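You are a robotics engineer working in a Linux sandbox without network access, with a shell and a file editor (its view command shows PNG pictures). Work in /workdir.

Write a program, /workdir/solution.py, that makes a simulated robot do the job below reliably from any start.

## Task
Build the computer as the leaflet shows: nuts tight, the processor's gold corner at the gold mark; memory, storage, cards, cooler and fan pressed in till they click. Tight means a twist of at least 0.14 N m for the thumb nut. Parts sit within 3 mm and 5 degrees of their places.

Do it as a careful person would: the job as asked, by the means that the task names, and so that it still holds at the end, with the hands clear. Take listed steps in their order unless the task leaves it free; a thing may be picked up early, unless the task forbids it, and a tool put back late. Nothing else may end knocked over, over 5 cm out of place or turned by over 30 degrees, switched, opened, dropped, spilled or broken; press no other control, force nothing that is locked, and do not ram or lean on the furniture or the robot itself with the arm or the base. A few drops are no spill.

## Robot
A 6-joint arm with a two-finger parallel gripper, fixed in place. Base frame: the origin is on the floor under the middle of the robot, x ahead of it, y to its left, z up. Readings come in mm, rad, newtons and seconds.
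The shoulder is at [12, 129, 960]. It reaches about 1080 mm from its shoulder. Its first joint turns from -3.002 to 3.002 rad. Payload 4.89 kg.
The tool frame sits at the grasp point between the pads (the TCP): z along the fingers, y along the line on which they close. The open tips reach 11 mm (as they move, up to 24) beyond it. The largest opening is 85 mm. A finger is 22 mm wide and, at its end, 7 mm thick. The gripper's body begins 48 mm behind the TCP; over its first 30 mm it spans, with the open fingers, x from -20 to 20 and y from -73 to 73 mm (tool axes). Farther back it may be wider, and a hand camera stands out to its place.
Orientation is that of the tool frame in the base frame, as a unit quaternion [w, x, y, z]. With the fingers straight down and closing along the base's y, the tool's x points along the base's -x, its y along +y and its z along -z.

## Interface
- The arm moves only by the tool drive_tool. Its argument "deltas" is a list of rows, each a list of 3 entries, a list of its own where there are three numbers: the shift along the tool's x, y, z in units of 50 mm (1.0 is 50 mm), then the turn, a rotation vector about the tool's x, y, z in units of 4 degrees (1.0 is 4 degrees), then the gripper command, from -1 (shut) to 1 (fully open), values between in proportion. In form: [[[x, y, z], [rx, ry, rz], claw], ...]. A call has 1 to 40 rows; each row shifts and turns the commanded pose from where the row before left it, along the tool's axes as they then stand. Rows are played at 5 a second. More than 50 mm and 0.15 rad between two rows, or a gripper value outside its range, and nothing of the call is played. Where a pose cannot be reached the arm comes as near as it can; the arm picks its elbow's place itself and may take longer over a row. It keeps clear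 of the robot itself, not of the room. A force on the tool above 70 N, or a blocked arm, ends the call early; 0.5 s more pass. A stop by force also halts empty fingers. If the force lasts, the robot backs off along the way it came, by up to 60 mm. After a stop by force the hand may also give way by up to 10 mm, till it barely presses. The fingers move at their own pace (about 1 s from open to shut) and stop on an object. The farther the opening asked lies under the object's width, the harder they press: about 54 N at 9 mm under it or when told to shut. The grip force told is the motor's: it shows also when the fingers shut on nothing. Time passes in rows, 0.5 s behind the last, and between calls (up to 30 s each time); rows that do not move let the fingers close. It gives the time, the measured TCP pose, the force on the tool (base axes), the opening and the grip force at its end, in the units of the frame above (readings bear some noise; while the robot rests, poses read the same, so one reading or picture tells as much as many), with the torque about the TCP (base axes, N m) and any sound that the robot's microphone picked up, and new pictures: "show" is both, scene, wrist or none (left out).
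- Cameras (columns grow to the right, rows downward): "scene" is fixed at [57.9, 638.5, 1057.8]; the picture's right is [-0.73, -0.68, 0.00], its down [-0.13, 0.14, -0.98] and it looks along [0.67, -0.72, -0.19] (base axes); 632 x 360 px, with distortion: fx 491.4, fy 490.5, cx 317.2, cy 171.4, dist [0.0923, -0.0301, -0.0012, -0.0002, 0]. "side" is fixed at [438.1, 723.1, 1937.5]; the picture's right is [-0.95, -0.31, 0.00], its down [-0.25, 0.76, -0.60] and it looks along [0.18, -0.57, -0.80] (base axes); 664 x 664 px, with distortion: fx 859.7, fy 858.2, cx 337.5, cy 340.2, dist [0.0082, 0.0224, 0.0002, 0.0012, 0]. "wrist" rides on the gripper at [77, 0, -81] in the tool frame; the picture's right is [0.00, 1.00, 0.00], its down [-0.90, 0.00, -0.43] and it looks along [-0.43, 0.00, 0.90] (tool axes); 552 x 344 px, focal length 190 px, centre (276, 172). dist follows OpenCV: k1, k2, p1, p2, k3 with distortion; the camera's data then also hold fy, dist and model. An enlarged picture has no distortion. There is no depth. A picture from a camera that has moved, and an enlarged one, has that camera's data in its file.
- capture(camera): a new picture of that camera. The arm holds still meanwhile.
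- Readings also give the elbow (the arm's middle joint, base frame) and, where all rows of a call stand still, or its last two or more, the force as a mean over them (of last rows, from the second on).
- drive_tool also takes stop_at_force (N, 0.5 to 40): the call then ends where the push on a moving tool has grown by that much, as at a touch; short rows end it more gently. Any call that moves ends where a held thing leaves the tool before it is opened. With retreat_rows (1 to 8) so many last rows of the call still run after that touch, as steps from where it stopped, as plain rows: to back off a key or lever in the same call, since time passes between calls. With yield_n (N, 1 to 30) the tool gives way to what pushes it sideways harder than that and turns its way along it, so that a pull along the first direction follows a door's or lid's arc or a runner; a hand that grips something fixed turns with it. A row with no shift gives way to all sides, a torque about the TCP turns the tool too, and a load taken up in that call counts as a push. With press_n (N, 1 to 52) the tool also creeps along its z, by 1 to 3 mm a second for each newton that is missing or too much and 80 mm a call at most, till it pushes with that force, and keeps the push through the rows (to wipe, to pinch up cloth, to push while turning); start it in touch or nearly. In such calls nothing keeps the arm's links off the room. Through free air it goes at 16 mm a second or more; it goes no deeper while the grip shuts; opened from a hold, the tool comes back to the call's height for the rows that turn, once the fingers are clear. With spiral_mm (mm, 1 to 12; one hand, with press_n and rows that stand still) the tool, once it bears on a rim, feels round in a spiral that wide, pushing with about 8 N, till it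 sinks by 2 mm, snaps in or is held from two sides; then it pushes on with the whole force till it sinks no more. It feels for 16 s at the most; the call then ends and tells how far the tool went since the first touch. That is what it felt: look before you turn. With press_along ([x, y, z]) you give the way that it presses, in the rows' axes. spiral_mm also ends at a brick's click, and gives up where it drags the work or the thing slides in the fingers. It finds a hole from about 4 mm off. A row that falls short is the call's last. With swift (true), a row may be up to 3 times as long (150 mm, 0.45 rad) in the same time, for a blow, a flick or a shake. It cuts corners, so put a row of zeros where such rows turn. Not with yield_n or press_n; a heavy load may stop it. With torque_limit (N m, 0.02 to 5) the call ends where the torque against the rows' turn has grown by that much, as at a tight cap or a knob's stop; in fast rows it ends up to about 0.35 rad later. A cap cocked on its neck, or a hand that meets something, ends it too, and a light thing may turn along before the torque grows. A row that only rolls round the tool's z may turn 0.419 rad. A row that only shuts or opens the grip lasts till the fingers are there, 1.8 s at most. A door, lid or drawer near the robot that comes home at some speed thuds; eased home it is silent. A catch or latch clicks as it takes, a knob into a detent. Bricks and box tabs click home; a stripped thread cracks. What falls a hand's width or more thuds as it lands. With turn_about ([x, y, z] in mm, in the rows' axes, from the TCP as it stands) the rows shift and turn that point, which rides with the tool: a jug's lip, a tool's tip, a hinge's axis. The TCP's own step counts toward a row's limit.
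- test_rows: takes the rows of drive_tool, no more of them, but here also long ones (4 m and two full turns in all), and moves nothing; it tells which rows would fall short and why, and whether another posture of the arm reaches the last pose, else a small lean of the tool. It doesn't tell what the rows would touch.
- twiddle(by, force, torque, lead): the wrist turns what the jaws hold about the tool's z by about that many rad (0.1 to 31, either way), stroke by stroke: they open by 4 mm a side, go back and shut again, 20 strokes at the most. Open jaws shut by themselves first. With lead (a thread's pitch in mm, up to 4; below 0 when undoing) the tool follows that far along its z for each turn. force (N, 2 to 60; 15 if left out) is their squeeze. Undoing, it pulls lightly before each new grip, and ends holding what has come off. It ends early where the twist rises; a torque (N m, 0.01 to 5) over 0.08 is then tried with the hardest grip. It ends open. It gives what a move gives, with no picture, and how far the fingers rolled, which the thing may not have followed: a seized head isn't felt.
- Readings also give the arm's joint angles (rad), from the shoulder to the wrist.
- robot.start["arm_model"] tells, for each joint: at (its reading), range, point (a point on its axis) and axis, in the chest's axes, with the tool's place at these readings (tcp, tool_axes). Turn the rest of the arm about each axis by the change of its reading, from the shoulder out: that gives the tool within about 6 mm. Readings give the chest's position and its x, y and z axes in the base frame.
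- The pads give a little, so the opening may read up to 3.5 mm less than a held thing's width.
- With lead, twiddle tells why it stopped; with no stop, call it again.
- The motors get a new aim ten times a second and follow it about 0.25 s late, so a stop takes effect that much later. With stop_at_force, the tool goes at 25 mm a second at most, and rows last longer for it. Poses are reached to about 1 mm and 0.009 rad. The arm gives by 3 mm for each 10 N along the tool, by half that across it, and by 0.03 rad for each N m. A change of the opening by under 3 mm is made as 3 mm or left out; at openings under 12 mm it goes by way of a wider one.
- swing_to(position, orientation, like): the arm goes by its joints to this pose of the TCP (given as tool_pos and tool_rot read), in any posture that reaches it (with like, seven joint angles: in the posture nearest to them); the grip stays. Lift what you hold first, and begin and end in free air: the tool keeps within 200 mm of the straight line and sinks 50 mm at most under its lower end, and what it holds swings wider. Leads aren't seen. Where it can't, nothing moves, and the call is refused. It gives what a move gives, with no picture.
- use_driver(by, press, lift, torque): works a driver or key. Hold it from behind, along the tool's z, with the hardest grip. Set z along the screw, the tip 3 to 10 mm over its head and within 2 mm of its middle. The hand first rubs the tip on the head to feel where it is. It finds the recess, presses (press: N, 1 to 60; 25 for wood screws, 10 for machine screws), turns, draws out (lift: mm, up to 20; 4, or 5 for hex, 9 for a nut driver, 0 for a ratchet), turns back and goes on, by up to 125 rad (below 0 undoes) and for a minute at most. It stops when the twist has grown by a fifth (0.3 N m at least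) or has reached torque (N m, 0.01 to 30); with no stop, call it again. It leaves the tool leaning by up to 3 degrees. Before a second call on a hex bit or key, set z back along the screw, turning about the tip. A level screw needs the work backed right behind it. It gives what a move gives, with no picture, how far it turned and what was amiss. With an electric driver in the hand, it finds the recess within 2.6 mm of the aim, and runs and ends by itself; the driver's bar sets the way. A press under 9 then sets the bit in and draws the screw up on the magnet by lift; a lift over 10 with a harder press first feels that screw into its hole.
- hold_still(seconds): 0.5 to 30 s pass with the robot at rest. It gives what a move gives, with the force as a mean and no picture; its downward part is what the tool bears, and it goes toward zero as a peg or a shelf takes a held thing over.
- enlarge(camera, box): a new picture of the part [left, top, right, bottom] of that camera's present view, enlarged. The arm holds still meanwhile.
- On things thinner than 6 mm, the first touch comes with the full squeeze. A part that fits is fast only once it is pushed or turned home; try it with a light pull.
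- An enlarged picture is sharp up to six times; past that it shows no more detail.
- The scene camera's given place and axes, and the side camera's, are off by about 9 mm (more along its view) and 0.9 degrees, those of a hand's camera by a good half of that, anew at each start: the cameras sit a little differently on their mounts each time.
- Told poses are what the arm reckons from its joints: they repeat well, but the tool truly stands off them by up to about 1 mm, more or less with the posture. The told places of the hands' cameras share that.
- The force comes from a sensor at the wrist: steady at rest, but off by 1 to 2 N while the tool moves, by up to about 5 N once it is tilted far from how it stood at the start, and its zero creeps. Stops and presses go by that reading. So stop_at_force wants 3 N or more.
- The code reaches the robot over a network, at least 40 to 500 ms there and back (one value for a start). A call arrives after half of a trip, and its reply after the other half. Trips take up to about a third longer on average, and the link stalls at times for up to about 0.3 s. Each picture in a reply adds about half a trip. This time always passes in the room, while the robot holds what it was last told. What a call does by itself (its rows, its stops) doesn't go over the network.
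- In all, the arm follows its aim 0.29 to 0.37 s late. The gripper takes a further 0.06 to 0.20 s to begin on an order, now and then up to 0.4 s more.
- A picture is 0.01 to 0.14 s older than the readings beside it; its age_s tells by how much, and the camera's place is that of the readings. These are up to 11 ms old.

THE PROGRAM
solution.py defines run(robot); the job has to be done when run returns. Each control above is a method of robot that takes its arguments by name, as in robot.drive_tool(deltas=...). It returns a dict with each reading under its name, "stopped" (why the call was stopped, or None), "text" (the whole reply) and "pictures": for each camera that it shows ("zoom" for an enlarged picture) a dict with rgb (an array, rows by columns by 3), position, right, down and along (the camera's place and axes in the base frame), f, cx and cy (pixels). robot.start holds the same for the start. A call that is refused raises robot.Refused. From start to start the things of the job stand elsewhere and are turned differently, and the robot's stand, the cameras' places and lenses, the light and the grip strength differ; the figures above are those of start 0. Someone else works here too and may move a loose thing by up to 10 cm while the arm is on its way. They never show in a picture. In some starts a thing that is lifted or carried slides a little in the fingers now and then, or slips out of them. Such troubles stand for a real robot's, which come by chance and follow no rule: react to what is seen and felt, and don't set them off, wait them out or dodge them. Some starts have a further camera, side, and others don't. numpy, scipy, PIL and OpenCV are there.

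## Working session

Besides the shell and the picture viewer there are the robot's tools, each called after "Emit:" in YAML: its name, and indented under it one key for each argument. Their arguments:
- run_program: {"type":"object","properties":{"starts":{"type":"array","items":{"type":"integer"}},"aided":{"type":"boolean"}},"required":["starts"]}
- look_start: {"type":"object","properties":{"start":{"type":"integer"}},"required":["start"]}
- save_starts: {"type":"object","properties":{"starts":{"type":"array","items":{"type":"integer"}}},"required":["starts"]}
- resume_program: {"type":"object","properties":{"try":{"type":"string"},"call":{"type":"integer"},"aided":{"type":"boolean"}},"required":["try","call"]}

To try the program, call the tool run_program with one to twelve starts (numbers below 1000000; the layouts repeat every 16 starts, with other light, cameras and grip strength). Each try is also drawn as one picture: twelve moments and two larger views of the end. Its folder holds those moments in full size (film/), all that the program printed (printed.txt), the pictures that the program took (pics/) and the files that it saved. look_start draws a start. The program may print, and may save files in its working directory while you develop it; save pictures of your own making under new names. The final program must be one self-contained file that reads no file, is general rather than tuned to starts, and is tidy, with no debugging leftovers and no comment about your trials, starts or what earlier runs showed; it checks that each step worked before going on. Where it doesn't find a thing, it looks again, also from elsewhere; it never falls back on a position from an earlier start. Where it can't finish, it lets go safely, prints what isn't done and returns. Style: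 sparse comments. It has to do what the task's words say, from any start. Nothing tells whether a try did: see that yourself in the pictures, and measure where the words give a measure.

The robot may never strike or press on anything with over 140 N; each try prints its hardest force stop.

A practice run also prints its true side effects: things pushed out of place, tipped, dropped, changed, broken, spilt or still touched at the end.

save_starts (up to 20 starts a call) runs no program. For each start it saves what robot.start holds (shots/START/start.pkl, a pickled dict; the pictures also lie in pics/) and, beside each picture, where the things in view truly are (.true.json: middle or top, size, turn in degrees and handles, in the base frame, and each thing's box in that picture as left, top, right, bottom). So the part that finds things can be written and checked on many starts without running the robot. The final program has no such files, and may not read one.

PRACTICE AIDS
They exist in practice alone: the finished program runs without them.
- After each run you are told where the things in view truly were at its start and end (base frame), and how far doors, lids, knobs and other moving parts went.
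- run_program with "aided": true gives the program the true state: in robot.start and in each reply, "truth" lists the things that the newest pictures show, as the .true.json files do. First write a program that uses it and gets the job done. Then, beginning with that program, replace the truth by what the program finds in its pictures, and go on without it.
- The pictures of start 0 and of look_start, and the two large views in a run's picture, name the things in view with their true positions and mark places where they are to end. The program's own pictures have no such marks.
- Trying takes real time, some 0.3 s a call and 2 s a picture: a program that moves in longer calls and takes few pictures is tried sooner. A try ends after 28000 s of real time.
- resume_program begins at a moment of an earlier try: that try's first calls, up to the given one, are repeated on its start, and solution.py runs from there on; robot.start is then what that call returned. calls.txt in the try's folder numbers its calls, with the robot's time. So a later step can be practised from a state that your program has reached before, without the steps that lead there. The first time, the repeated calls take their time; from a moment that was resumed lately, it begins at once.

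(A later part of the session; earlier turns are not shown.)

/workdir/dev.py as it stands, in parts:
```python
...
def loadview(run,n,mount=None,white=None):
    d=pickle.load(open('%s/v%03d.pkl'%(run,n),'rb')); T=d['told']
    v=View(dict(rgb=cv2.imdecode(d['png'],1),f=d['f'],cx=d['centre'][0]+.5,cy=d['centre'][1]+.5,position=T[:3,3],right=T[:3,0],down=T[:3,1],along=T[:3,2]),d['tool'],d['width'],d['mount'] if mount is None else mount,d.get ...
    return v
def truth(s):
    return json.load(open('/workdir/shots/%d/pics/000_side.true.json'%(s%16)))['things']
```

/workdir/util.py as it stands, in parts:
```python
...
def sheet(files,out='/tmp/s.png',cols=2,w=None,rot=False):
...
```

```bash
cd /workdir; cat src/c_parts.py src/d_arm.py
```

```text
# ---------------------------------------------------------------- the parts

STUDS = [(-99, -94), (99, -94), (99, 94), (-99, 94)]
TRAY_HEIGHT, STUD_TOP, SPACER_HEIGHT, BOARD_TOP = 10.0, 27.0, 14.0, 1.6
BAY, DRIVE_SLOT = (152.5, 0), (207.6, 0)
SOCKET, STORAGE_FRAME, LONG_SLOT, SHORT_SLOT = (-20, 35), (-25, -31.2), (-29.8, -56.3), (-39.9, -97.3)
MEMORY_SLOTS = [(50.3, 25.8), (75.3, 25.8)]


def tray_shape():
    s = Shape(3).rect(-117.5, 226.6, -113, 113, 0).solid(-117.5, 226.6, -113, 113, -TRAY_HEIGHT, 0)
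    for x, y in STUDS:
        s.rod(x, y, 1, STUD_TOP - 2, 2.4).solid(x - 2, x + 2, y - 2, y + 2, 0, STUD_TOP)
    s.paint(PALE, (-80, 0, 80), (-90, 0, 90), 0).paint(DARK, (202.3, 213), (-40, -15, 15, 40), 18)
    return s.walls(*BAY, 20.7, 75.6, 2.9, 0, 16).walls(*DRIVE_SLOT, 4.1, 50.6, 2.5, 0, 18)


def rack_shape():
    s = Shape(3).rect(-95, 95, -85, 85, 0).solid(-95, 95, -85, 85, -3, 0)
    return s.paint(BLUE, (-85, -40, 0, 40, 85), (-80, -48, -5, 40), 0)


def leaflet_shape():
    s = Shape(6).rect(-210, 210, 0, 310, 0).solid(-215, 215, -2, 325, -6, 0)
    return s.paint(PALE, (-206, 206), (20, 60, 120), 0).paint(PALE, np.linspace(-200, 200, 7), 4, 0)


def board_shape():
    s = Shape().rect(-110, 110, -105, 105, BOARD_TOP).solid(-110, 110, -105, 105, 0, BOARD_TOP)
    for x, y in STUDS:
        s.circle((x, y, BOARD_TOP), 3.1)
    s.box(-109.1, -85.3, -44.7, 54.3, BOARD_TOP, 30.7).box(94.3, 105.4, -30, 30, BOARD_TOP, 15.1)
    s.box(36.3, 66, -92.3, -82.3, BOARD_TOP, 9)
    x, y = SOCKET
    s.box(x - 22.6, x + 22.6, y - 26.9, y + 26.9, BOARD_TOP, 4.2).rect(x - 17.1, x + 17.1, y - 20.6, y + 20.6, 4.7)
    s.rect(x - 5, x + 5, y - 6.1, y + 6.1, 4.7)
    for side in (-34, 34):
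        s.drum(x + side, y, BOARD_TOP, 15, 4.9).rod(x + side, y, 15, 24, 2.5)
        s.solid(x + side - 2, x + side + 2, y - 2, y + 2, 15, 26)
    for k in range(8):
        s.circle((-74, 72 - 11 * k, 9.1), 2.9).solid(-76.3, -71.7, 69.7 - 11 * k, 74.3 - 11 * k, BOARD_TOP, 9.1)
    s.walls(*STORAGE_FRAME, 40.5, 11.5, 2, BOARD_TOP, 4)
    s.walls(*LONG_SLOT, 42.5, 1.3, 2.5, BOARD_TOP, 7.8).walls(*SHORT_SLOT, 10.4, 1.2, 2.4, BOARD_TOP, 7.8)
    for slot in MEMORY_SLOTS:
        s.walls(*slot, 1.1, 64.3, 2.5, BOARD_TOP, 8.1)
    s.paint(GOLD, (x - 11, x + 11), (y - 14, y + 14), 4.7).paint(PALE, 100, (-20, 0, 20), 15.1)
    return s.paint(GREEN, (-70, 30, 90), (-75, -48, 100), BOARD_TOP)


def ring_shape(radius, height, bore, colour):
    s = Shape(1).drum(0, 0, 0, height, radius).circle((0, 0, height), bore)
    top, side = 0.35 * (radius + bore), 0.71 * radius
    return s.paint(colour, (-top, top), (-top, top), height).paint(colour, (-side, side), (-side, side), (5, 10))


def processor_shape():
    s = Shape(1).box(-18.6, 18.6, -22.5, 22.5, 0, 1.2).box(-15.5, 15.5, -18.2, 18.2, 1.2, 4.2)
    return s.paint(GREEN, (-12, 0, 12), (-20.6, 20.6), 1.2).paint(GOLD, (-13.5, -12), (-16, -14.5), 4.2)


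def storage_shape():
    return Shape(1.5).box(-40, 40, -11, 11, 0, 14).paint(COPPER, (-35, -12, 12, 35), (-7, 0, 7), 14)


def memory_shape():
    s = Shape(1.5).box(-66.3, 66.3, -2.8, 2.8, 7, 35.5).box(-50, 50, -3.1, 3.1, 29.5, 36)
    s.paint(PALE, (-40, -20, 20, 40), 0, 36).paint(BLUE, (-58, 58), 0, 35.5).paint(BLUE, (-40, 40), (-2.8, 2.8), 20)
    return s.box(-64, 64, -0.7, 0.7, 0, 7)


def cooler_shape():
    s = Shape().box(-20, 20, -22, 22, 0, 5.8).box(-42, 42, -9, 9, 5.8, 8.7).box(-20, 20, -41.4, 41.4, 31.3, 105)
    s.box(20, 48.9, -43, 43, 26.8, 29.8).solid(-11, 11, -20, 20, 8.7, 31.3)
    for side in (-1, 1):
        s.circle((34 * side, 0, 5.8), 3.1).circle((34 * side, 0, 8.7), 3.1)
        s.box(20, 48.9, *sorted((40.5 * side, 43 * side)), 29.8, 64.3, foot=False)
        s.box(46.2, 48.9, *sorted((34.7 * side, 40.5 * side)), 29.8, 64.3, foot=False)
    s.paint(COPPER, (-12, 12), (-22, 22), 3).paint(COPPER, (-12, 12), (-14, 14), 0)
    return s.paint(DARK, (27, 42), (-43, 43), (36, 58)).paint(DARK, 35, (-25, 0, 25), (26.8, 29.8))


def fan_shape():
    s = Shape().box(-12.5, 12.5, -39.7, 39.7, -39.7, 39.7)
    s.paint(BROWN, (-12.5, 12.5), (-14, 0, 14), (-14, 0, 14)).paint(PALE, (-12.5, 12.5), (-35, 35), (-35, 35))
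    s.paint(PALE, 0, (-25, 25), (-39.7, 39.7)).paint(PALE, 0, (-39.7, 39.7), (-25, 25))
    return s.circle((-12.5, 0, 0), 37.7, Y, Z).circle((12.5, 0, 0), 37.7, Y, Z)


def graphics_shape():
    s = Shape(1.5).box(-50, 85, -0.8, 0.8, 8, 68).box(-44.5, 81.5, -15.5, -0.8, 10, 68).rect(-40, 78, -15.4, -3, 68.2)
    s.paint(COPPER, (-30, 0, 30, 70), -9, 68.2).paint(DARK, (-40, 18, 77), -15.5, (16, 58))
    return s.box(-52, -50, -17.2, 1.5, 8, 77).box(-42, 42, -0.8, 0.8, 0, 8)


def network_shape():
    s = Shape(1).box(-35, 25, -0.8, 0.8, 8, 58).box(-20, 15, -3.8, -0.8, 25, 53)
    s.paint(RED, (-28, 20), (-0.8, 0.8), (20, 35, 50))
    return s.box(-37, -35, -5.8, 1.8, 8, 70).box(-10, 10, -0.8, 0.8, 0, 8)


def drive_shape():
    s = Shape(1.5).box(-49.8, 49.8, -3.5, 3.5, 0, 69.7)
    for y in (-3.5, 3.5):
        s.loop([(-35.3, y, 24.7), (35.3, y, 24.7), (35.3, y, 61.5), (-35.3, y, 61.5)])
    return s.paint(GOLD, (-25, 0, 25), (-3.5, 3.5), 57).paint(DARK, (-43, 43), (-3.5, 3.5), (30, 60))


def supply_shape():
    s = Shape().box(-19.7, 19.7, -74.8, 74.8, 0, 81.7).paint(DARK, (-12, 12), (-65, -22, 22, 65), 81.7)
    return s.paint(DARK, (-19.7, 19.7), (-65, 65), (15, 70)).paint(DARK, 0, (-74.8, 74.8), (15, 70))


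class Part:
    """A thing on the bench. Each rest is a way it may lie: its turn, the point whose colour (cue) gives it away,
    and how far that point may be from the patch of colour. Fold is its symmetry about the vertical, 0 if round."""

    def __init__(self, name, shape, cue, area, rests, fold):
        self.name, self.shape, self.cue, self.area, self.rests, self.fold = name, shape, cue, area, rests, fold
        self.T, self.fixed = None, False


UPRIGHT = np.eye(4)
COOLER_SIDES = [turn(Y, -0.045) @ turn(X, side * 90 * DEG) for side in (-1, 1)]
RACK_PLACES = {'first memory stick': (0, -68, 0), 'second memory stick': (0, -28, 0), 'network card': (-65, 18, 0),
               'graphics card': (-15, 73, 0), 'drive': (40, 18, 0)}


def make_parts():
    parts = [
        Part('tray', tray_shape(), DARK, (1100, 6000), [(UPRIGHT, (*DRIVE_SLOT, 10), 12)], 1),
        Part('rack', rack_shape(), BLUE, (15000, 60000), [(UPRIGHT, (0, 0, 0), 40)], 1),
        Part('mainboard', board_shape(), GOLD, (700, 3000), [(UPRIGHT, (*SOCKET, 4.7), 6)], 1),
        Part('processor', processor_shape(), GREEN, (900, 3000), [(UPRIGHT, (0, 0, 1), 8)], 1),
        Part('storage module', storage_shape(), COPPER, (900, 5000), [(UPRIGHT, (0, 0, 9), 14)], 2),
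        Part('fan', fan_shape(), BROWN, (400, 8000),
             [(turn(Y, 90 * DEG), (-10, 0, 0), 16), (UPRIGHT, (0, 0, 0), 24)], 2),
        Part('cooler', cooler_shape(), COPPER, (15, 4000),
             [(side, (0, 0, 10), 22) for side in COOLER_SIDES]
             + [(UPRIGHT, (0, 0, 105), 34), (UPRIGHT, (0, 0, 8), 22)], 1),
        Part('power supply', supply_shape(), DARK, (5000, 45000), [(UPRIGHT, (0, 0, 50), 50)], 2),
        Part('first memory stick', memory_shape(), BLUE, (2000, 8000), [], 2),
        Part('second memory stick', memory_shape(), BLUE, (2000, 8000), [], 2),
        Part('network card', network_shape(), RED, (1500, 5000), [], 1),
        Part('graphics card', graphics_shape(), COPPER, (500, 5000), [], 1),
        Part('drive', drive_shape(), GOLD, (300, 2000), [], 2)]
    for k in range(1, 5):
        parts += [Part(f'nut {k}', ring_shape(10.2, 15, 2.6, RED), RED, (120, 1100), [(UPRIGHT, (0, 0, 9), 8)], 0),
                  Part(f'spacer {k}', ring_shape(6.4, SPACER_HEIGHT, 3, GOLD), GOLD, (40, 600),
                       [(UPRIGHT, (0, 0, 8), 6)], 0)]
    return {part.name: part for part in parts}


# ---------------------------------------------------------------- the arm

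CAMERA = pose((77.1, 0, -81.7), [[0, -0.90288, -0.42989], [1, 0, 0], [0, -0.42989, 0.90288]])
DOWN = pose(rotation=np.diag([-1.0, 1, -1]))
SHOULDER = np.array([60.0, 0, 960])
UPPER_ARM, FOREARM, WRIST_SIDE, WRIST_AHEAD, WRIST_TO_TCP = 425.0, 392.0, 134.0, 100.0, 242.0
FULL_OPEN = 85.0


def hand(yaw, tilt=0.0):
    """The tool's turn with the camera looking toward yaw and the fingers leaning that way by tilt."""
    return turn(Z, yaw) @ turn(Y, -tilt) @ DOWN


def tip_reach(width):
    return np.interp(width, (0, 15, 25, 40, 55, 70, 85.3), (24.3, 24.6, 24.3, 23.0, 20.4, 16.5, 11.1))


@functools.lru_cache(None)
def hand_shape(width):
    s, half, tip = Shape(), width / 2, tip_reach(width)
    bent = 0.8 * (1 - width / FULL_OPEN)
    knuckle = 37 + 31.5 * np.cos(bent) + 4 * np.sin(bent), -93 + 31.5 * np.sin(bent) - 4 * np.cos(bent)
    joint = half + 32, tip - 49
    middle = (joint[0] + knuckle[0]) / 2, (joint[1] + knuckle[1]) / 2
    for x, inner, outer, back, front in (
            (6, half, half + 7.3, tip - 38, tip), (9.3, half, half + 7.3, tip - 38, tip - 1.7),
            (11, half, half + 7.3, tip - 38, tip - 5), (7.5, half + 7, half + 14.5, tip - 42, tip - 6),
            (14, half + 1, half + 20, tip - 50, tip - 37), (19.5, half + 1, joint[0], tip - 60, tip - 42)):
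        s.solid(-x, x, inner, outer, back, front).solid(-x, x, -outer, -inner, back, front)
    for y, back, front in ((max(joint[0], middle[0]), middle[1], -48),
                           (max(knuckle[0], middle[0]), knuckle[1] - 7, min(middle[1] + 5, -48))):
        s.solid(-20, 20, -y, y, back, front)
    s.solid(-39, 39, -28, 28, -290, -88).solid(-28, 28, -42, 42, -290, -70)
    return s.solid(-57, -28, -25, 25, -135, -80)


CAMERA_BODY = Shape().solid(63, 102, -17, 17, -123, -77).solid(30, 70, -8, 8, -138, -105)


def posture(T):
    """Joint angles, spare reach, and the elbow and wrist points for a tool pose; None if out of reach."""
    z = T[:3, 2]
    wrist = T[:3, 3] - WRIST_TO_TCP * z - SHOULDER
    radius = np.hypot(*wrist[:2])
    if radius < 2 * WRIST_SIDE:
        return None
    pan = np.arctan2(wrist[1], wrist[0]) - np.arcsin(WRIST_SIDE / radius)
    out, left = np.array([np.cos(pan), np.sin(pan), 0]), np.array([-np.sin(pan), np.cos(pan), 0])
    if abs(z @ left) > 0.93:
        return None
    ahead = unit(cross(z, left))
    inner = wrist - WRIST_AHEAD * ahead - WRIST_SIDE * left
    span = np.linalg.norm(inner)
    spare = UPPER_ARM + FOREARM - span
    if spare < 1 or span < 200:
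        return None
    bend = np.arccos((span ** 2 - UPPER_ARM ** 2 - FOREARM ** 2) / (2 * UPPER_ARM * FOREARM))
    lift = np.arctan2(inner @ out, inner[2]) - np.arctan2(FOREARM * np.sin(bend), UPPER_ARM + FOREARM * np.cos(bend))
    pitch = lift + bend + np.arctan2(ahead[2], ahead @ out)
    roll = np.arctan2(T[:3, 1] @ ahead, T[:3, 1] @ cross(ahead, z))
    if not -0.6 < pitch < 4.2:
        return None
    elbow = UPPER_ARM * (np.sin(lift) * out + np.cos(lift) * Z)
    joints = np.array([pan, lift, bend, pitch, np.arccos(z @ left), roll])
    return joints, spare, SHOULDER + np.array([elbow, inner, inner + WRIST_SIDE * left, wrist])


def tool_pose(joints):
    pan, lift, bend, pitch, swing, roll = joints
    out, left = np.array([np.cos(pan), np.sin(pan), 0]), np.array([-np.sin(pan), np.cos(pan), 0])
    upper, fore = (np.sin(a) * out + np.cos(a) * Z for a in (lift, lift + bend))
    ahead = np.cos(pitch - lift - bend) * out + np.sin(pitch - lift - bend) * Z
    z = np.cos(swing) * left + np.sin(swing) * cross(left, ahead)
    y = np.sin(roll) * ahead + np.cos(roll) * cross(ahead, z)
    wrist = SHOULDER + UPPER_ARM * upper + FOREARM * fore + WRIST_SIDE * left + WRIST_AHEAD * ahead
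    return pose(wrist + WRIST_TO_TCP * z, np.stack([cross(y, z), y, z], 1))


def reachable(T, spare=4.0):
    found = posture(T)
    return found is not None and found[1] >= spare and abs(found[0][5]) < 2.95


def between(A, B, step=44.0, angle=0.13):
    """Poses on the straight line from A to B, without A."""
    distance, turned = gap(A, B)
    count = max(1, int(np.ceil(max(distance / step, turned / angle))))
    return [blend(A, B, t) for t in np.arange(1, count + 1) / count]


def sweep(A, B):
    """Poses from A to B with all joints turning evenly."""
    a, b = posture(A)[0], posture(B)[0]
    coarse = [tool_pose(a + t * (b - a)) for t in np.linspace(0, 1, 7)]
    count = max(1, int(np.ceil(6 * max(np.max(np.divide(gap(P, Q), (44, 0.13))) for P, Q in zip(coarse, coarse[1:])))))
    return [tool_pose(a + t * (b - a)) for t in np.arange(1, count + 1) / count]


def lifted(T, height):
    """T raised by height, and drawn in toward the robot as far as its reach needs."""
    inward = -unit((T[:3, 3] - SHOULDER) * (1, 1, 0))
    for pull in range(0, 260, 8):
        up = shift(*(inward * pull + Z * height)) @ T
        found = posture(up)
        if found is not None and found[1] >= 3:
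            return up
    return None


def robot_boxes(T, width):
    points = posture(T)[2]
    links = []
        along = unit(b - a)
        across = unit(cross(along, (0.1, 0.2, 1)))
        links.append([(a + b) / 2, along, across, cross(along, across), (np.linalg.norm(b - a) / 2 + 45, 48, 48)])
    return np.concatenate([hand_shape(round(width)).boxes(T), CAMERA_BODY.boxes(T), links])


def clearance(A, B, most=30.0):
    """A lower bound of the distance between two sets of boxes, negative where they overlap."""
    offset = B[None, :, 0] - A[:, None, 0]
    outside = np.maximum(np.abs(np.einsum('abk,bjk->abj', offset, B[:, 1:4])) - B[:, 4], 0)
    i, j = np.nonzero(np.linalg.norm(outside, axis=2) < most + np.linalg.norm(A[:, 4], axis=1)[:, None])
    if not len(i):
        return most
    a, b = A[i, 1:4], B[j, 1:4]
    crossed = np.cross(a[:, :, None], b[:, None]).reshape(-1, 9, 3)
    axes = np.concatenate([a, b, crossed / (np.linalg.norm(crossed, axis=2, keepdims=True) + 1e-9)], 1)
    spans = np.concatenate([a * A[i, 4, :, None], b * B[j, 4, :, None]], 1)
    apart = np.abs(axes @ offset[i, j, :, None])[..., 0] - np.abs(axes @ spans.transpose(0, 2, 1)).sum(2)
    return min(most, np.where(np.abs(axes).sum(2) > 0.5, apart, -np.inf).max(1).min())


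class Arm:
    """Tracks the commanded pose (aim) beside the measured one (at)."""

    def __init__(self, robot):
        self.robot = robot
        self.mount, self.white = np.eye(4), np.ones(3)
        self.clicks = 0
        self.read(robot.start)
        self.aim = self.at.copy()
        self.opening = FULL_OPEN if self.width > 80 else 0.0 if self.grip_force > 10 else self.width

    def read(self, reply):
        w, x, y, z = reply['tool_rot']
        self.at = pose(reply['tool_pos'], Rotation.from_quat([x, y, z, w]).as_matrix())
        self.width, self.text, self.stopped = reply['width'], reply['text'], reply['stopped']
        self.force = np.array(reply.get('mean force', reply['ft_force']))
        self.torque, self.grip_force = np.array(reply['wrist_torque']), reply['grip_force']
        self.clicks += any('heard' in line and 'click' in line for line in self.text.splitlines())

    def play(self, path, **options):
        """Drives through the poses; False if something stopped it."""
        for first in range(0, len(path), 40):
            part = [self.aim] + path[first:first + 40]
            steps = [as_six(inv(A) @ B) for A, B in zip(part, part[1:])]
            claw = float(np.clip(2 * self.opening / FULL_OPEN - 1, -1, 1))
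            rows = [[(s[:3] / 50).tolist(), (s[3:] / (4 * DEG)).tolist(), claw] for s in steps]
            self.read(self.robot.drive_tool(deltas=rows, **options))
            log('play', self, part, options)  # dev
            self.aim = part[-1]
            if self.stopped or 'out of reach' in self.text:
                self.aim = self.at.copy()
                if "on the row's line" in self.text:
                    fine = [T for A, B in zip(part, part[1:]) for T in between(A, B, 0.2, 0.002)]
                    self.aim = min(fine, key=lambda T: np.dot(gap(T, self.at), (1, 30)))
                return False
        return True

    def line(self, *targets, step=44.0, angle=0.13, rest=0, **options):
        path = [self.aim]
        for T in targets:
            path += between(path[-1], T, step, angle)
        return self.play(path[1:] + path[-1:] * rest, **options)

    def grip(self, opening):
        self.opening = float(np.clip(opening, 0, FULL_OPEN))
        self.play([self.aim] * 2)

    def look(self, zoom=1.0, at=(276, 172)):
        """A picture from the hand's camera, enlarged about a pixel."""
        if zoom <= 1.02:
            picture = self.robot.capture(camera='wrist')['pictures']['wrist']
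        else:
            half = np.array([276, 172]) / zoom
            at = np.clip(at, half, np.array([552, 344]) - half)
            picture = self.robot.enlarge(camera='wrist', box=np.r_[at - half, at + half].tolist())['pictures']['zoom']
        view = View(picture, self.at, self.width, self.mount, self.white)
        log('look', self, view)  # dev
        return view
```

```bash
cd /workdir; cat src/e_bench.py src/z_dev.py dev.py exp/e2.py exp/t1.py mk.sh util.py
```

```text
# ---------------------------------------------------------------- what stands where

DESK_GUESS = 740.0
ROOM = (Shape().solid(-1500, 540, -265, 600, -100, -TRAY_HEIGHT).solid(535, 640, -900, 600, -100, 1500)
        .solid(-900, -470, 5, 95, -TRAY_HEIGHT, 35))
LEAFLET_LEAN = turn(X, 62 * DEG)


class Bench:
    """The parts with their poses, as far as they are known, and the search for them in pictures."""

    def __init__(self):
        self.parts = make_parts()
        self.tray, self.rack, self.board = (self.parts[name] for name in ('tray', 'rack', 'mainboard'))
        self.scenery = []

    @property
    def desk(self):
        return DESK_GUESS if self.tray.T is None else self.tray.T[2, 3] - TRAY_HEIGHT

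    def others(self, *without):
        return self.scenery + [(p.shape, p.T) for p in self.parts.values() if p.T is not None and p not in without]

    def obstacles(self, *without):
        room = [] if self.tray.T is None else [(ROOM, self.tray.T)]
        floor = Shape().solid(-2000, 2000, -2000, 2000, 0, self.desk - (0 if not room else 60))
        return np.concatenate([shape.boxes(T) for shape, T in self.others(*without) + room + [(floor, np.eye(4))]])

    def on_desk(self, point):
        if self.tray.T is None:
            return np.hypot(*point[:2]) < 1300
        x, y, _ = apply(inv(self.tray.T), point)
        return -620 < x < 540 and -300 < y < 330

    def guesses(self, part, views, level):
        """Rough poses and search frames, one for each rest and each unexplained patch of the part's colour."""
        others = self.others(part)
        for rest, anchor, span in part.rests:
            height = apply(rest, anchor)[2] - part.shape.corners(rest)[:, 2].min()
            tried = []
            for view in views:
                for middle in view.blobs(part.cue, level + height, *part.area):
                    new = all(np.linalg.norm(middle - other) > span for other in tried)
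                    if new and self.on_desk(middle) and not view.blocked(middle[None], others)[0]:
                        tried.append(middle)
                        frame = shift(*anchor) @ inv(rest)
                        yield shift(*middle), frame, span

    def find(self, part, views, level=None, shape=None, near=None):
        """The best fit of the part anywhere in these views, or None."""
        shape, others = shape or part.shape, self.others(part)
        sectors = 8 // part.fold if part.fold else 1
        rough = []
        for place, frame, span in self.guesses(part, views, self.desk if level is None else level):
            if near is not None and np.linalg.norm((place[:3, 3] - near[0])[:2]) > near[1]:
                continue
            spans, grain = (span, span, 0, 0, 0, np.pi / 8 if part.fold else 0), np.clip(span / 4, 1.5, 5)
            fits = [Fit(shape, place @ turn(Z, k * np.pi / 4) @ inv(frame), views, PLANAR, others, frame)
                    for k in range(sectors)]
            rough += [(fit.search(spans, grain), grain) for fit in fits]
        best, least = None, 0.42
        for fit, grain in sorted(rough, key=lambda pair: -pair[0].score)[:8]:
            fit.search((grain, grain, 0, 0, 0, 0.08 if part.fold else 0), 1.5).refine((2, 1, 0.5))
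            quality = fit.support * np.sqrt(fit.colour_match()) * min(1, fit.seen / (0.3 * len(shape.points)))
            say('    cand', part.name, fit.T[:3, 3].round(), round(fit.score, 2), round(fit.support, 2), round(fit.colour_match(), 2), fit.seen, round(quality, 2))  # dev
            if quality > least:
                best, least = fit, quality
        if best is not None: best.quality = least  # dev
        return best

    def find_leaflet(self, views):
        start = self.tray.T @ shift(60, 195, -TRAY_HEIGHT) @ LEAFLET_LEAN
        fit = Fit(leaflet_shape(), start, views, (50, 50, 1e-3, 0.05, 1e-6, 1), self.others(), inv(LEAFLET_LEAN))
        fit.search((90, 65, 0, 0, 0, 0.2), 6).refine((4, 2, 1))
        say('leaflet', as_six(inv(self.tray.T) @ fit.T @ inv(LEAFLET_LEAN)), fit.support, fit.colour_match())  # dev
        self.scenery = [(fit.shape, fit.T if fit.support > 0.5 else start @ fit.frame @ shift(y=-50) @ LEAFLET_LEAN)]

    def find_rack(self, views):
        stocked = rack_shape()
        for name, place in RACK_PLACES.items():
            stocked.include(self.parts[name].shape, place)
        fit = self.find(self.rack, views, shape=stocked)
        if fit is not None:
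            self.rack.T = fit.T
            for name, place in RACK_PLACES.items():
                self.parts[name].T = fit.T @ shift(*place)
        return fit


import pickle, time
_L=open('log.txt','w'); _N=[0]; _T0=time.time()
np.set_printoptions(precision=2,suppress=True,linewidth=200)
def say(*a):
    print(*a,file=_L); _L.flush()
def log(kind,*a):
    if kind=='play':
        arm,part,opt=a; e=as_six(inv(part[-1])@arm.at)
        extra=[l for l in arm.text.split('\n') if l.split(':')[0] not in('time','tool_pos','tool_rot','ft_force','mean force','wrist_torque','width','grip_force','joint angles','elbow','chest position','chest axes','stops so far',"joints allow a turn about the tool's z of")]
        say('  %s n%d at %s e %s %s F %s M %s w %.1f g %.0f %s %s'%(arm.text.split('\n')[0][6:],len(part)-1,arm.at[:3,3].round(1),e[:3].round(1),(e[3:]*1000).round().astype(int),arm.force.round(1),arm.torque,arm.width,arm.grip_force,opt or '',' | '.join(extra).replace("the force on the tool changed by as much as was asked; the commanded pose now lies on the row's line, as far along as the tool got",'touch')))
    elif kind=='look':
        arm,v=a; _N[0]+=1; v.n=_N[0]
        ok,buf=cv2.imencode('.png',v.rgb)
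        pickle.dump(dict(png=buf,f=v.f,centre=v.centre,told=v.told,tool=v.tool,width=v.width,mount=v.mount.copy(),white=v.white.copy()),open('v%03d.pkl'%v.n,'wb'))
        say('  view',v.n,'f %.0f'%v.f)
    else: say(kind,*a)
import pickle, glob, sys, os, time, json
from PIL import Image, ImageDraw
from util import sheet
def log(*a): pass
def say(*a): pass
for f in sorted(glob.glob('/workdir/src/[a-y]_*.py')): exec(compile(open(f).read(),f,'exec'))
np.set_printoptions(precision=2,suppress=True,linewidth=160)
def loadmos(f,mount):
    p=pickle.load(open(f,'rb')); return View(p,pose(p['p'],p['R']),85,mount,np.ones(3))
def draw(view,items,k=1,others=(),crop=None):
    im=cv2.resize(view.rgb,None,fx=k,fy=k,interpolation=cv2.INTER_CUBIC); allp=[]
    for i,(s,T) in enumerate(items):
        pts,_=view.outline(s,T,list(others)+[it for j,it in enumerate(items) if j!=i])
        uv=(view.project(apply(T,pts))+0.5)*k-0.5; allp.append(uv)
        for u in uv: cv2.circle(im,tuple(np.round(u*16).astype(int)),12,[(255,0,255),(0,255,255),(255,255,0)][i%3],-1,cv2.LINE_AA,4)
    if crop is not None and len(np.vstack(allp)):
        a=np.vstack(allp); lo=np.maximum(a.min(0)-crop,0).astype(int); hi=(a.max(0)+crop).astype(int); im=im[lo[1]:hi[1],lo[0]:hi[0]]
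    return im
def rectify(view,T,x0,x1,y0,y1,s,step=10):
    xs=x0+(np.arange(int((x1-x0)*s))+.5)/s; ys=y1-(np.arange(int((y1-y0)*s))+.5)/s
    Xg,Yg=np.meshgrid(xs,ys); uv=view.project(apply(T,np.stack([Xg,Yg,0*Xg],-1))).astype(np.float32)
    im=Image.fromarray(cv2.remap(view.rgb,uv,None,cv2.INTER_CUBIC)); d=ImageDraw.Draw(im)
    for x in range(int(np.ceil(x0/step))*step,int(x1)+1,step):
        d.text(((x-x0)*s-6,2),str(x),fill='red')
        for y in range(int(np.ceil(y0/step))*step,int(y1)+1,step): d.rectangle([(x-x0)*s-1,(y1-y)*s-1,(x-x0)*s,(y1-y)*s],fill='red')
    for y in range(int(np.ceil(y0/step))*step,int(y1)+1,step): d.text((2,(y1-y)*s-5),str(y),fill='red')
    return np.array(im)
def tri(obs):
    A=np.zeros((3,3));b=np.zeros(3)
    for v,uv in obs:
        c=v.camera; d=unit(c[:3,:3]@np.r_[(np.array(uv)-v.centre)/v.f,1]); M=np.eye(3)-np.outer(d,d); A+=M; b+=M@c[:3,3]
    return np.linalg.solve(A,b)
def fitdims(build,P,fits,fixed=(),widths=(1.5,1,.6,.4,.25,.2),prior=3.0):
    """build(P)->Shape; fits: list of Fit (each own pose). Optimises dims and poses."""
    P=dict(P); P0=dict(P); keys=[k for k in P if k not in fixed]
    for w in widths:
      for it in range(2):
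        s=build(P); D=[]
        for k in keys:
            for e in (1e-4,-1e-4):
                s2=build({**P,k:P[k]+e})
                if len(s2.points)==len(s.points): break
            D.append(((s2.points-s.points)/e,(s2.bulge-s.bulge)/e))
        n=len(keys); N=n+6*len(fits); H=np.zeros((N,N)); g=np.zeros(N)
        for j,f in enumerate(fits):
            f.shape=s
            for v in f.views:
                eye=apply(inv(f.T),v.camera[:3,3]); side=np.cross(s.tangents,unit(s.points-eye)); side/=np.maximum(np.linalg.norm(side,axis=1),1e-6)[:,None]
                allp=s.points+s.bulge[:,None]*side
                pts,tan=v.outline(s,f.T,f.others)
                if not len(pts): continue
                from scipy.spatial import cKDTree
                idx=cKDTree(np.c_[allp,s.tangents]).query(np.c_[pts,tan])[1]
                uv,nr,sc,off,st=v.edges_near(f.T,pts,tan,3*w+.5)
                miss=off*sc[:,None]; wt=st/(st+6)*np.exp(-.5*(miss/np.maximum(w,.7*sc)[:,None])**2); b=wt.argmax(1); r=np.arange(len(pts)); miss=miss[r,b]; wt=wt[r,b]/.25
                tc=inv(v.camera)@f.T; loc=apply(tc,pts); own=np.c_[nr,-(nr*loc[:,:2]).sum(1)/loc[:,2]]@tc[:3,:3]
                J=np.zeros((len(pts),N))
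                for i,(dp,db) in enumerate(D): J[:,i]=((dp[idx]+db[idx,None]*side[idx])*own).sum(1)
                J[:,n+6*j:n+6*j+6]=np.c_[own,np.cross(pts,own)]
                H+=J.T@(J*wt[:,None]); g+=J.T@(miss*wt)
            sl=slice(n+6*j,n+6*j+6); H[sl,sl]+=np.diag(f.slack**-2); g[sl]-=as_six(inv(f.start)@f.T)/f.slack**2
        H[:n,:n]+=np.eye(n)/prior**2; g[:n]-=np.array([P[k]-P0[k] for k in keys])/prior**2
        d=np.linalg.solve(H,g)
        for i,k in enumerate(keys): P[k]+=d[i]
        for j,f in enumerate(fits): f.T=f.T@nudge(d[n+6*j:n+6*j+6])
    sg=np.sqrt(np.diag(np.linalg.inv(H)))
    print(' '.join('%s=%.2f%s'%(k,P[k],'?' if sg[i]>.3 else '') for i,k in enumerate(keys)))
    for f in fits: f.shape=build(P)
    return P
def B(P,n): return [P[n+k] for k in('x0','x1','y0','y1')]
def mk(**kw):
    P={}
    for n,v in kw.items():
        if np.isscalar(v): P[n]=float(v)
        else:
            for k,x in zip(('x0','x1','y0','y1','z1','z0'),v): P[n+k]=float(x)
    return P
def last(): return sorted(glob.glob('/workdir/runs/*'))[-1]
def loadview(run,n,mount=None,white=None):
    d=pickle.load(open('%s/v%03d.pkl'%(run,n),'rb')); T=d['told']
    v=View(dict(rgb=cv2.imdecode(d['png'],1),f=d['f'],cx=d['centre'][0]+.5,cy=d['centre'][1]+.5,position=T[:3,3],right=T[:3,0],down=T[:3,1],along=T[:3,2]),d['tool'],d['width'],d['mount'] if mount is None else mount,d.get('white',np.ones(3)) if white is None else white); v.n=n
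    return v
def truth(s):
    return json.load(open('/workdir/shots/%d/pics/000_side.true.json'%(s%16)))['things']
LAY={444.8:(0,0),481.6:(0,0),379.6:(50,-100),356.6:(-50,-100),418.5:(50,50),529.6:(-100,-50),435.8:(100,0),433.7:(-100,0),571.9:(-100,-100),555.2:(0,-100),458.1:(-100,50),599.9:(-100,-100),329.2:None,366.3:(50,-50),588.0:(0,0),390.4:(-100,-50)}
def truetray(robot):
    k=min(LAY,key=lambda k:abs(k-robot.start['tool_pos'][0])); o=LAY[k]
    if o is None: return flat(514,-196,750,-135*DEG)@shift(181,170,0)
    return flat(821.9+o[0],-56.2+o[1],750,-90*DEG)
def run(robot):
    a=Arm(robot); tray=truetray(robot); pickle.dump(tray,open('tray.pkl','wb'))
    def go(T):
        T=lifted(T,0); p=sweep(a.aim,T); a.play(p+[T]*2)
    go(shift(520,-80,1130)@hand(0,10*DEG)); a.look()
    for u in(138,276,414): a.look(2,(u,140))
    yaw=yaw_of(tray)+np.pi/2
    for x in(400,150,-100,-350):
        go(shift(*apply(tray,(x,-115,320)))@hand(yaw,8*DEG)); a.look(1.7,(276,120))
    for dy,t in((-80,25),(0,25),(80,25),(170,-25)):
        R=hand(yaw+dy*DEG,0); R=turn(Z,yaw)@turn(Y,-20*DEG if dy else 0)@turn(Z,-yaw)@R
        T=shift(*apply(tray,(50,-10,0)))@R@shift(z=-190)
        if not reachable(T): say('unreach',dy)
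        go(T); a.look(1.3)
from dev import *
import dev
SS=[0,1,2,3,4,5,6,7,8,9,12,14]
for s in SS:
    run='runs/007_start%d'%s; mount,tr=pickle.load(open('cal/s%d.pkl'%s,'rb'))
    w=np.median(loadview(run,6).rgb.reshape(-1,3),0); w/=w.mean()
    t=time.time(); b=Bench(); V0=[loadview(run,n,np.eye(4),w) for n in(2,3,4)]
    f=b.find(b.tray,V0); out='%d tray %s %.1fs|'%(s,None if f is None else (gap(f.T,tr)[0].round(),round(f.quality,2)),time.time()-t)
    V=[loadview(run,n,mount,w) for n in(5,6,7,8)]; b.tray.T=tr
    b.find_leaflet([loadview(run,1,mount,w)]+V); L=as_six(inv(tr)@b.scenery[0][1]@inv(LEAFLET_LEAN)); out+=' leaf %d %d %.2f %.2f|'%(L[0],L[1],L[3],L[5])
    f=b.find_rack(V); out+=' rack %s'%(None if f is None else (as_six(inv(tr)@f.T)[[0,1,5]].round(1),round(f.quality,2)),)
    T=truth(s)
    for name in ['mainboard','fan','cooler','power supply','processor','storage module']+['nut %d'%k for k in range(1,5)]+['spacer %d'%k for k in range(1,5)]:
        p=b.parts[name]; t=time.time(); f=b.find(p,V,level=b.desk+(12 if name=='processor' else 0))
        if f is None: out+=' %s MISSING'%name; continue
        p.T=f.T; c=p.shape.corners(np.eye(4)); c=apply(f.T,(c.min(0)+c.max(0))/2)
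        e=[np.hypot(*(c-o['centre'])[:2]) for o in T if name.split()[0] in o['name']]
        out+=' %s %s q%.2f'%(name[:3],'%.0f'%min(e) if e else '-',f.quality)+(' %ds'%(time.time()-t) if time.time()-t>2 else '')
    print(out,flush=True)
    pickle.dump({n:p.T for n,p in b.parts.items()},open('cal/b%d.pkl'%s,'wb'))
#!/bin/bash
# mk.sh exp.py : dev build = src + dev layer + experiment (overrides run)
cat src/[a-z]_*.py $1 > solution.py; python3 -m py_compile solution.py
import numpy as np, pickle, cv2, json
from PIL import Image, ImageDraw
def ray(p,u,v):
    if 'dist' in p:
        K=np.array([[p['f'],0,p['cx']],[0,p.get('fy',p['f']),p['cy']],[0,0,1]])
        x,y=cv2.undistortPoints(np.array([[[u,v]]],float),K,np.array(p['dist'],float)).ravel()
    else: x,y=(u-p['cx'])/p['f'],(v-p['cy'])/p['f']
    return x*np.array(p['right'])+y*np.array(p['down'])+np.array(p['along'])
def bp(p,u,v,z):
    d=ray(p,u,v); o=np.array(p['position']); return o+d*(z-o[2])/d[2]
def proj(p,P):
    P=np.asarray(P,float)-np.array(p['position'])
    x,y,z=P@np.array(p['right']),P@np.array(p['down']),P@np.array(p['along'])
    x,y=x/z,y/z
    if 'dist' in p:
        k1,k2,p1,p2,k3=p['dist']; r2=x*x+y*y; s=1+k1*r2+k2*r2*r2
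        x,y=x*s+2*p1*x*y+p2*(r2+2*x*x),y*s+p1*(r2+2*y*y)+2*p2*x*y
    return np.stack([x*p['f']+p['cx'],y*p.get('fy',p['f'])+p['cy']],-1)
def ortho(p,x0,x1,y0,y1,z,s):
    xs=np.arange(x1,x0,-1/s); ys=np.arange(y1,y0,-1/s)
    X,Y=np.meshgrid(xs,ys,indexing='ij')
    uv=proj(p,np.stack([X,Y,np.full_like(X,z)],-1)).astype(np.float32)
    return cv2.remap(p['rgb'],uv[...,0],uv[...,1],cv2.INTER_CUBIC)
def grid(im,x1,y1,s,step=50):
    im=Image.fromarray(im); d=ImageDraw.Draw(im)
    for x in range(int(x1//step*step),int(x1-im.size[1]/s),-step):
        d.line([0,(x1-x)*s,12,(x1-x)*s],fill='yellow'); d.text((14,(x1-x)*s-5),str(x),fill='yellow')
        for y in range(int(y1//step*step),int(y1-im.size[0]/s),-step):
            d.ellipse([(y1-y)*s-1,(x1-x)*s-1,(y1-y)*s+1,(x1-x)*s+1],fill='cyan')
    for y in range(int(y1//step*step),int(y1-im.size[0]/s),-step):
        d.line([(y1-y)*s,0,(y1-y)*s,12],fill='yellow'); d.text(((y1-y)*s-10,14),str(y),fill='yellow')
    return im
def sheet(files,out='/tmp/s.png',cols=2,w=None,rot=False):
    ims=[Image.open(f).convert('RGB') if isinstance(f,str) else (Image.fromarray(f) if isinstance(f,np.ndarray) else f) for f in files]
    if rot: ims=[i.rotate(180) for i in ims]
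    w=w or ims[0].size[0]
    ims=[i.resize((w,int(i.size[1]*w/i.size[0])),Image.LANCZOS) for i in ims]
    h=max(i.size[1] for i in ims)
    W=Image.new('RGB',(w*cols,h*((len(ims)+cols-1)//cols)))
    for k,i in enumerate(ims): W.paste(i,((k%cols)*w,(k//cols)*h))
    W.save(out)
```

View /workdir/start0/pics/000_side.png

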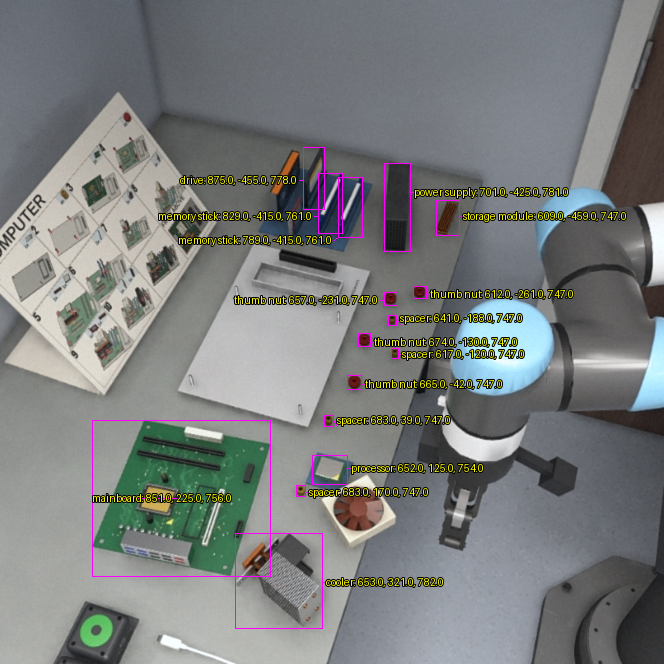

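```bash
cd /workdir; ls runs shots/10 shots/10/pics; python3 - <<'E'
from dev import *
for o in truth(10): print(o)
E
```

```text
runs:
002_start0
003_start0
004_start10
005_start10
006_start10
007_start0
007_start1
007_start12
007_start14
007_start2
007_start3
007_start4
007_start5
007_start6
007_start7
007_start8
007_start9

shots/10:
pics
start.pkl

shots/10/pics:
000_scene.json
000_scene.png
000_scene.true.json
000_side.json
000_side.png
000_side.true.json
000_wrist.json
000_wrist.png
000_wrist.true.json
{'name': 'mainboard', 'centre': [760.0, 324.0, 756.0], 'size': [220.0, 210.0, 32.0], 'yaw': 101.0, 'tilt': 0, 'foot_top_z': [740.0, 772.0], 'box': [92, 419, 275, 562]}
{'name': 'spacer', 'centre': [482.0, 328.0, 747.0], 'size': [13.0, 13.0, 14.0], 'yaw': 73.0, 'tilt': 0, 'foot_top_z': [740.0, 754.0], 'box': [343, 550, 352, 563]}
{'name': 'spacer', 'centre': [549.0, -58.0, 747.0], 'size': [13.0, 13.0, 14.0], 'yaw': 31.0, 'tilt': 0, 'foot_top_z': [740.0, 754.0], 'box': [407, 370, 414, 380]}
{'name': 'spacer', 'centre': [510.0, -350.0, 747.0], 'size': [13.0, 13.0, 14.0], 'yaw': 158.0, 'tilt': 0, 'foot_top_z': [740.0, 754.0], 'box': [483, 285, 491, 294]}
{'name': 'spacer', 'centre': [564.0, 45.0, 747.0], 'size': [13.0, 13.0, 14.0], 'yaw': 25.0, 'tilt': 0, 'foot_top_z': [740.0, 754.0], 'box': [374, 404, 382, 415]}
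{'name': 'processor', 'centre': [552.0, 175.0, 754.0], 'size': [38.0, 45.0, 4.0], 'yaw': -90.0, 'tilt': 0, 'foot_top_z': [752.0, 756.0], 'box': [333, 450, 368, 477]}
{'name': 'power supply', 'centre': [606.0, -382.0, 781.0], 'size': [40.0, 150.0, 82.0], 'yaw': -3.0, 'tilt': 0, 'foot_top_z': [740.0, 821.0], 'box': [422, 217, 474, 293]}
{'name': 'drive', 'centre': [775.0, -405.0, 778.0], 'size': [7.0, 100.0, 70.0], 'yaw': 0.0, 'tilt': 0, 'foot_top_z': [743.0, 813.0], 'box': [366, 203, 389, 255]}
{'name': 'thumb nut', 'centre': [547.0, -180.0, 747.0], 'size': [21.0, 21.0, 15.0], 'yaw': -179.0, 'tilt': 0, 'foot_top_z': [740.0, 755.0], 'box': [431, 328, 444, 339]}
{'name': 'thumb nut', 'centre': [505.0, -60.0, 747.0], 'size': [21.0, 21.0, 15.0], 'yaw': -81.0, 'tilt': 0, 'foot_top_z': [740.0, 755.0], 'box': [427, 375, 441, 387]}
{'name': 'thumb nut', 'centre': [556.0, -115.0, 747.0], 'size': [21.0, 21.0, 15.0], 'yaw': -116.0, 'tilt': 0, 'foot_top_z': [740.0, 755.0], 'box': [413, 347, 426, 359]}
{'name': 'thumb nut', 'centre': [616.0, -262.0, 747.0], 'size': [21.0, 21.0, 15.0], 'yaw': 152.0, 'tilt': 0, 'foot_top_z': [740.0, 755.0], 'box': [414, 293, 426, 304]}
{'name': 'storage module', 'centre': [518.0, -452.0, 747.0], 'size': [80.0, 22.0, 14.0], 'yaw': 76.0, 'tilt': 0, 'foot_top_z': [740.0, 754.0], 'box': [484, 248, 516, 274]}
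{'name': 'memory stick', 'centre': [689.0, -365.0, 761.0], 'size': [6.0, 133.0, 36.0], 'yaw': 0.0, 'tilt': 2, 'foot_top_z': [743.0, 779.0], 'box': [393, 232, 422, 280]}
{'name': 'memory stick', 'centre': [729.0, -365.0, 761.0], 'size': [6.0, 133.0, 36.0], 'yaw': 0.0, 'tilt': 2, 'foot_top_z': [743.0, 779.0], 'box': [375, 228, 404, 274]}
{'name': 'cooler', 'centre': [564.0, 369.0, 782.0], 'size': [91.0, 86.0, 106.0], 'yaw': -166.0, 'tilt': 90, 'foot_top_z': [737.0, 827.0], 'box': [251, 500, 319, 592]}
```

```bash
cd /workdir; cat runs/007_start0/calls.txt | head -8; ls runs/007_start0; python3 - <<'E'
from dev import *
run='runs/007_start0'; mount,tr=pickle.load(open('cal/s0.pkl','rb'))
sheet([loadview(run,n).rgb for n in (1,5,7,8)],cols=2,w=552)
E
```

```text
1 3.0 s drive_tool
2 3.0 s capture
3 3.1 s enlarge
4 3.3 s enlarge
5 3.4 s enlarge
6 6.8 s drive_tool
7 6.8 s enlarge
8 9.2 s drive_tool
calls.txt
film
film.png
log.txt
pics
printed.txt
solution.py
tray.pkl
v001.pkl
v002.pkl
v003.pkl
v004.pkl
v005.pkl
v006.pkl
v007.pkl
v008.pkl
v009.pkl
v010.pkl
v011.pkl
v012.pkl
```

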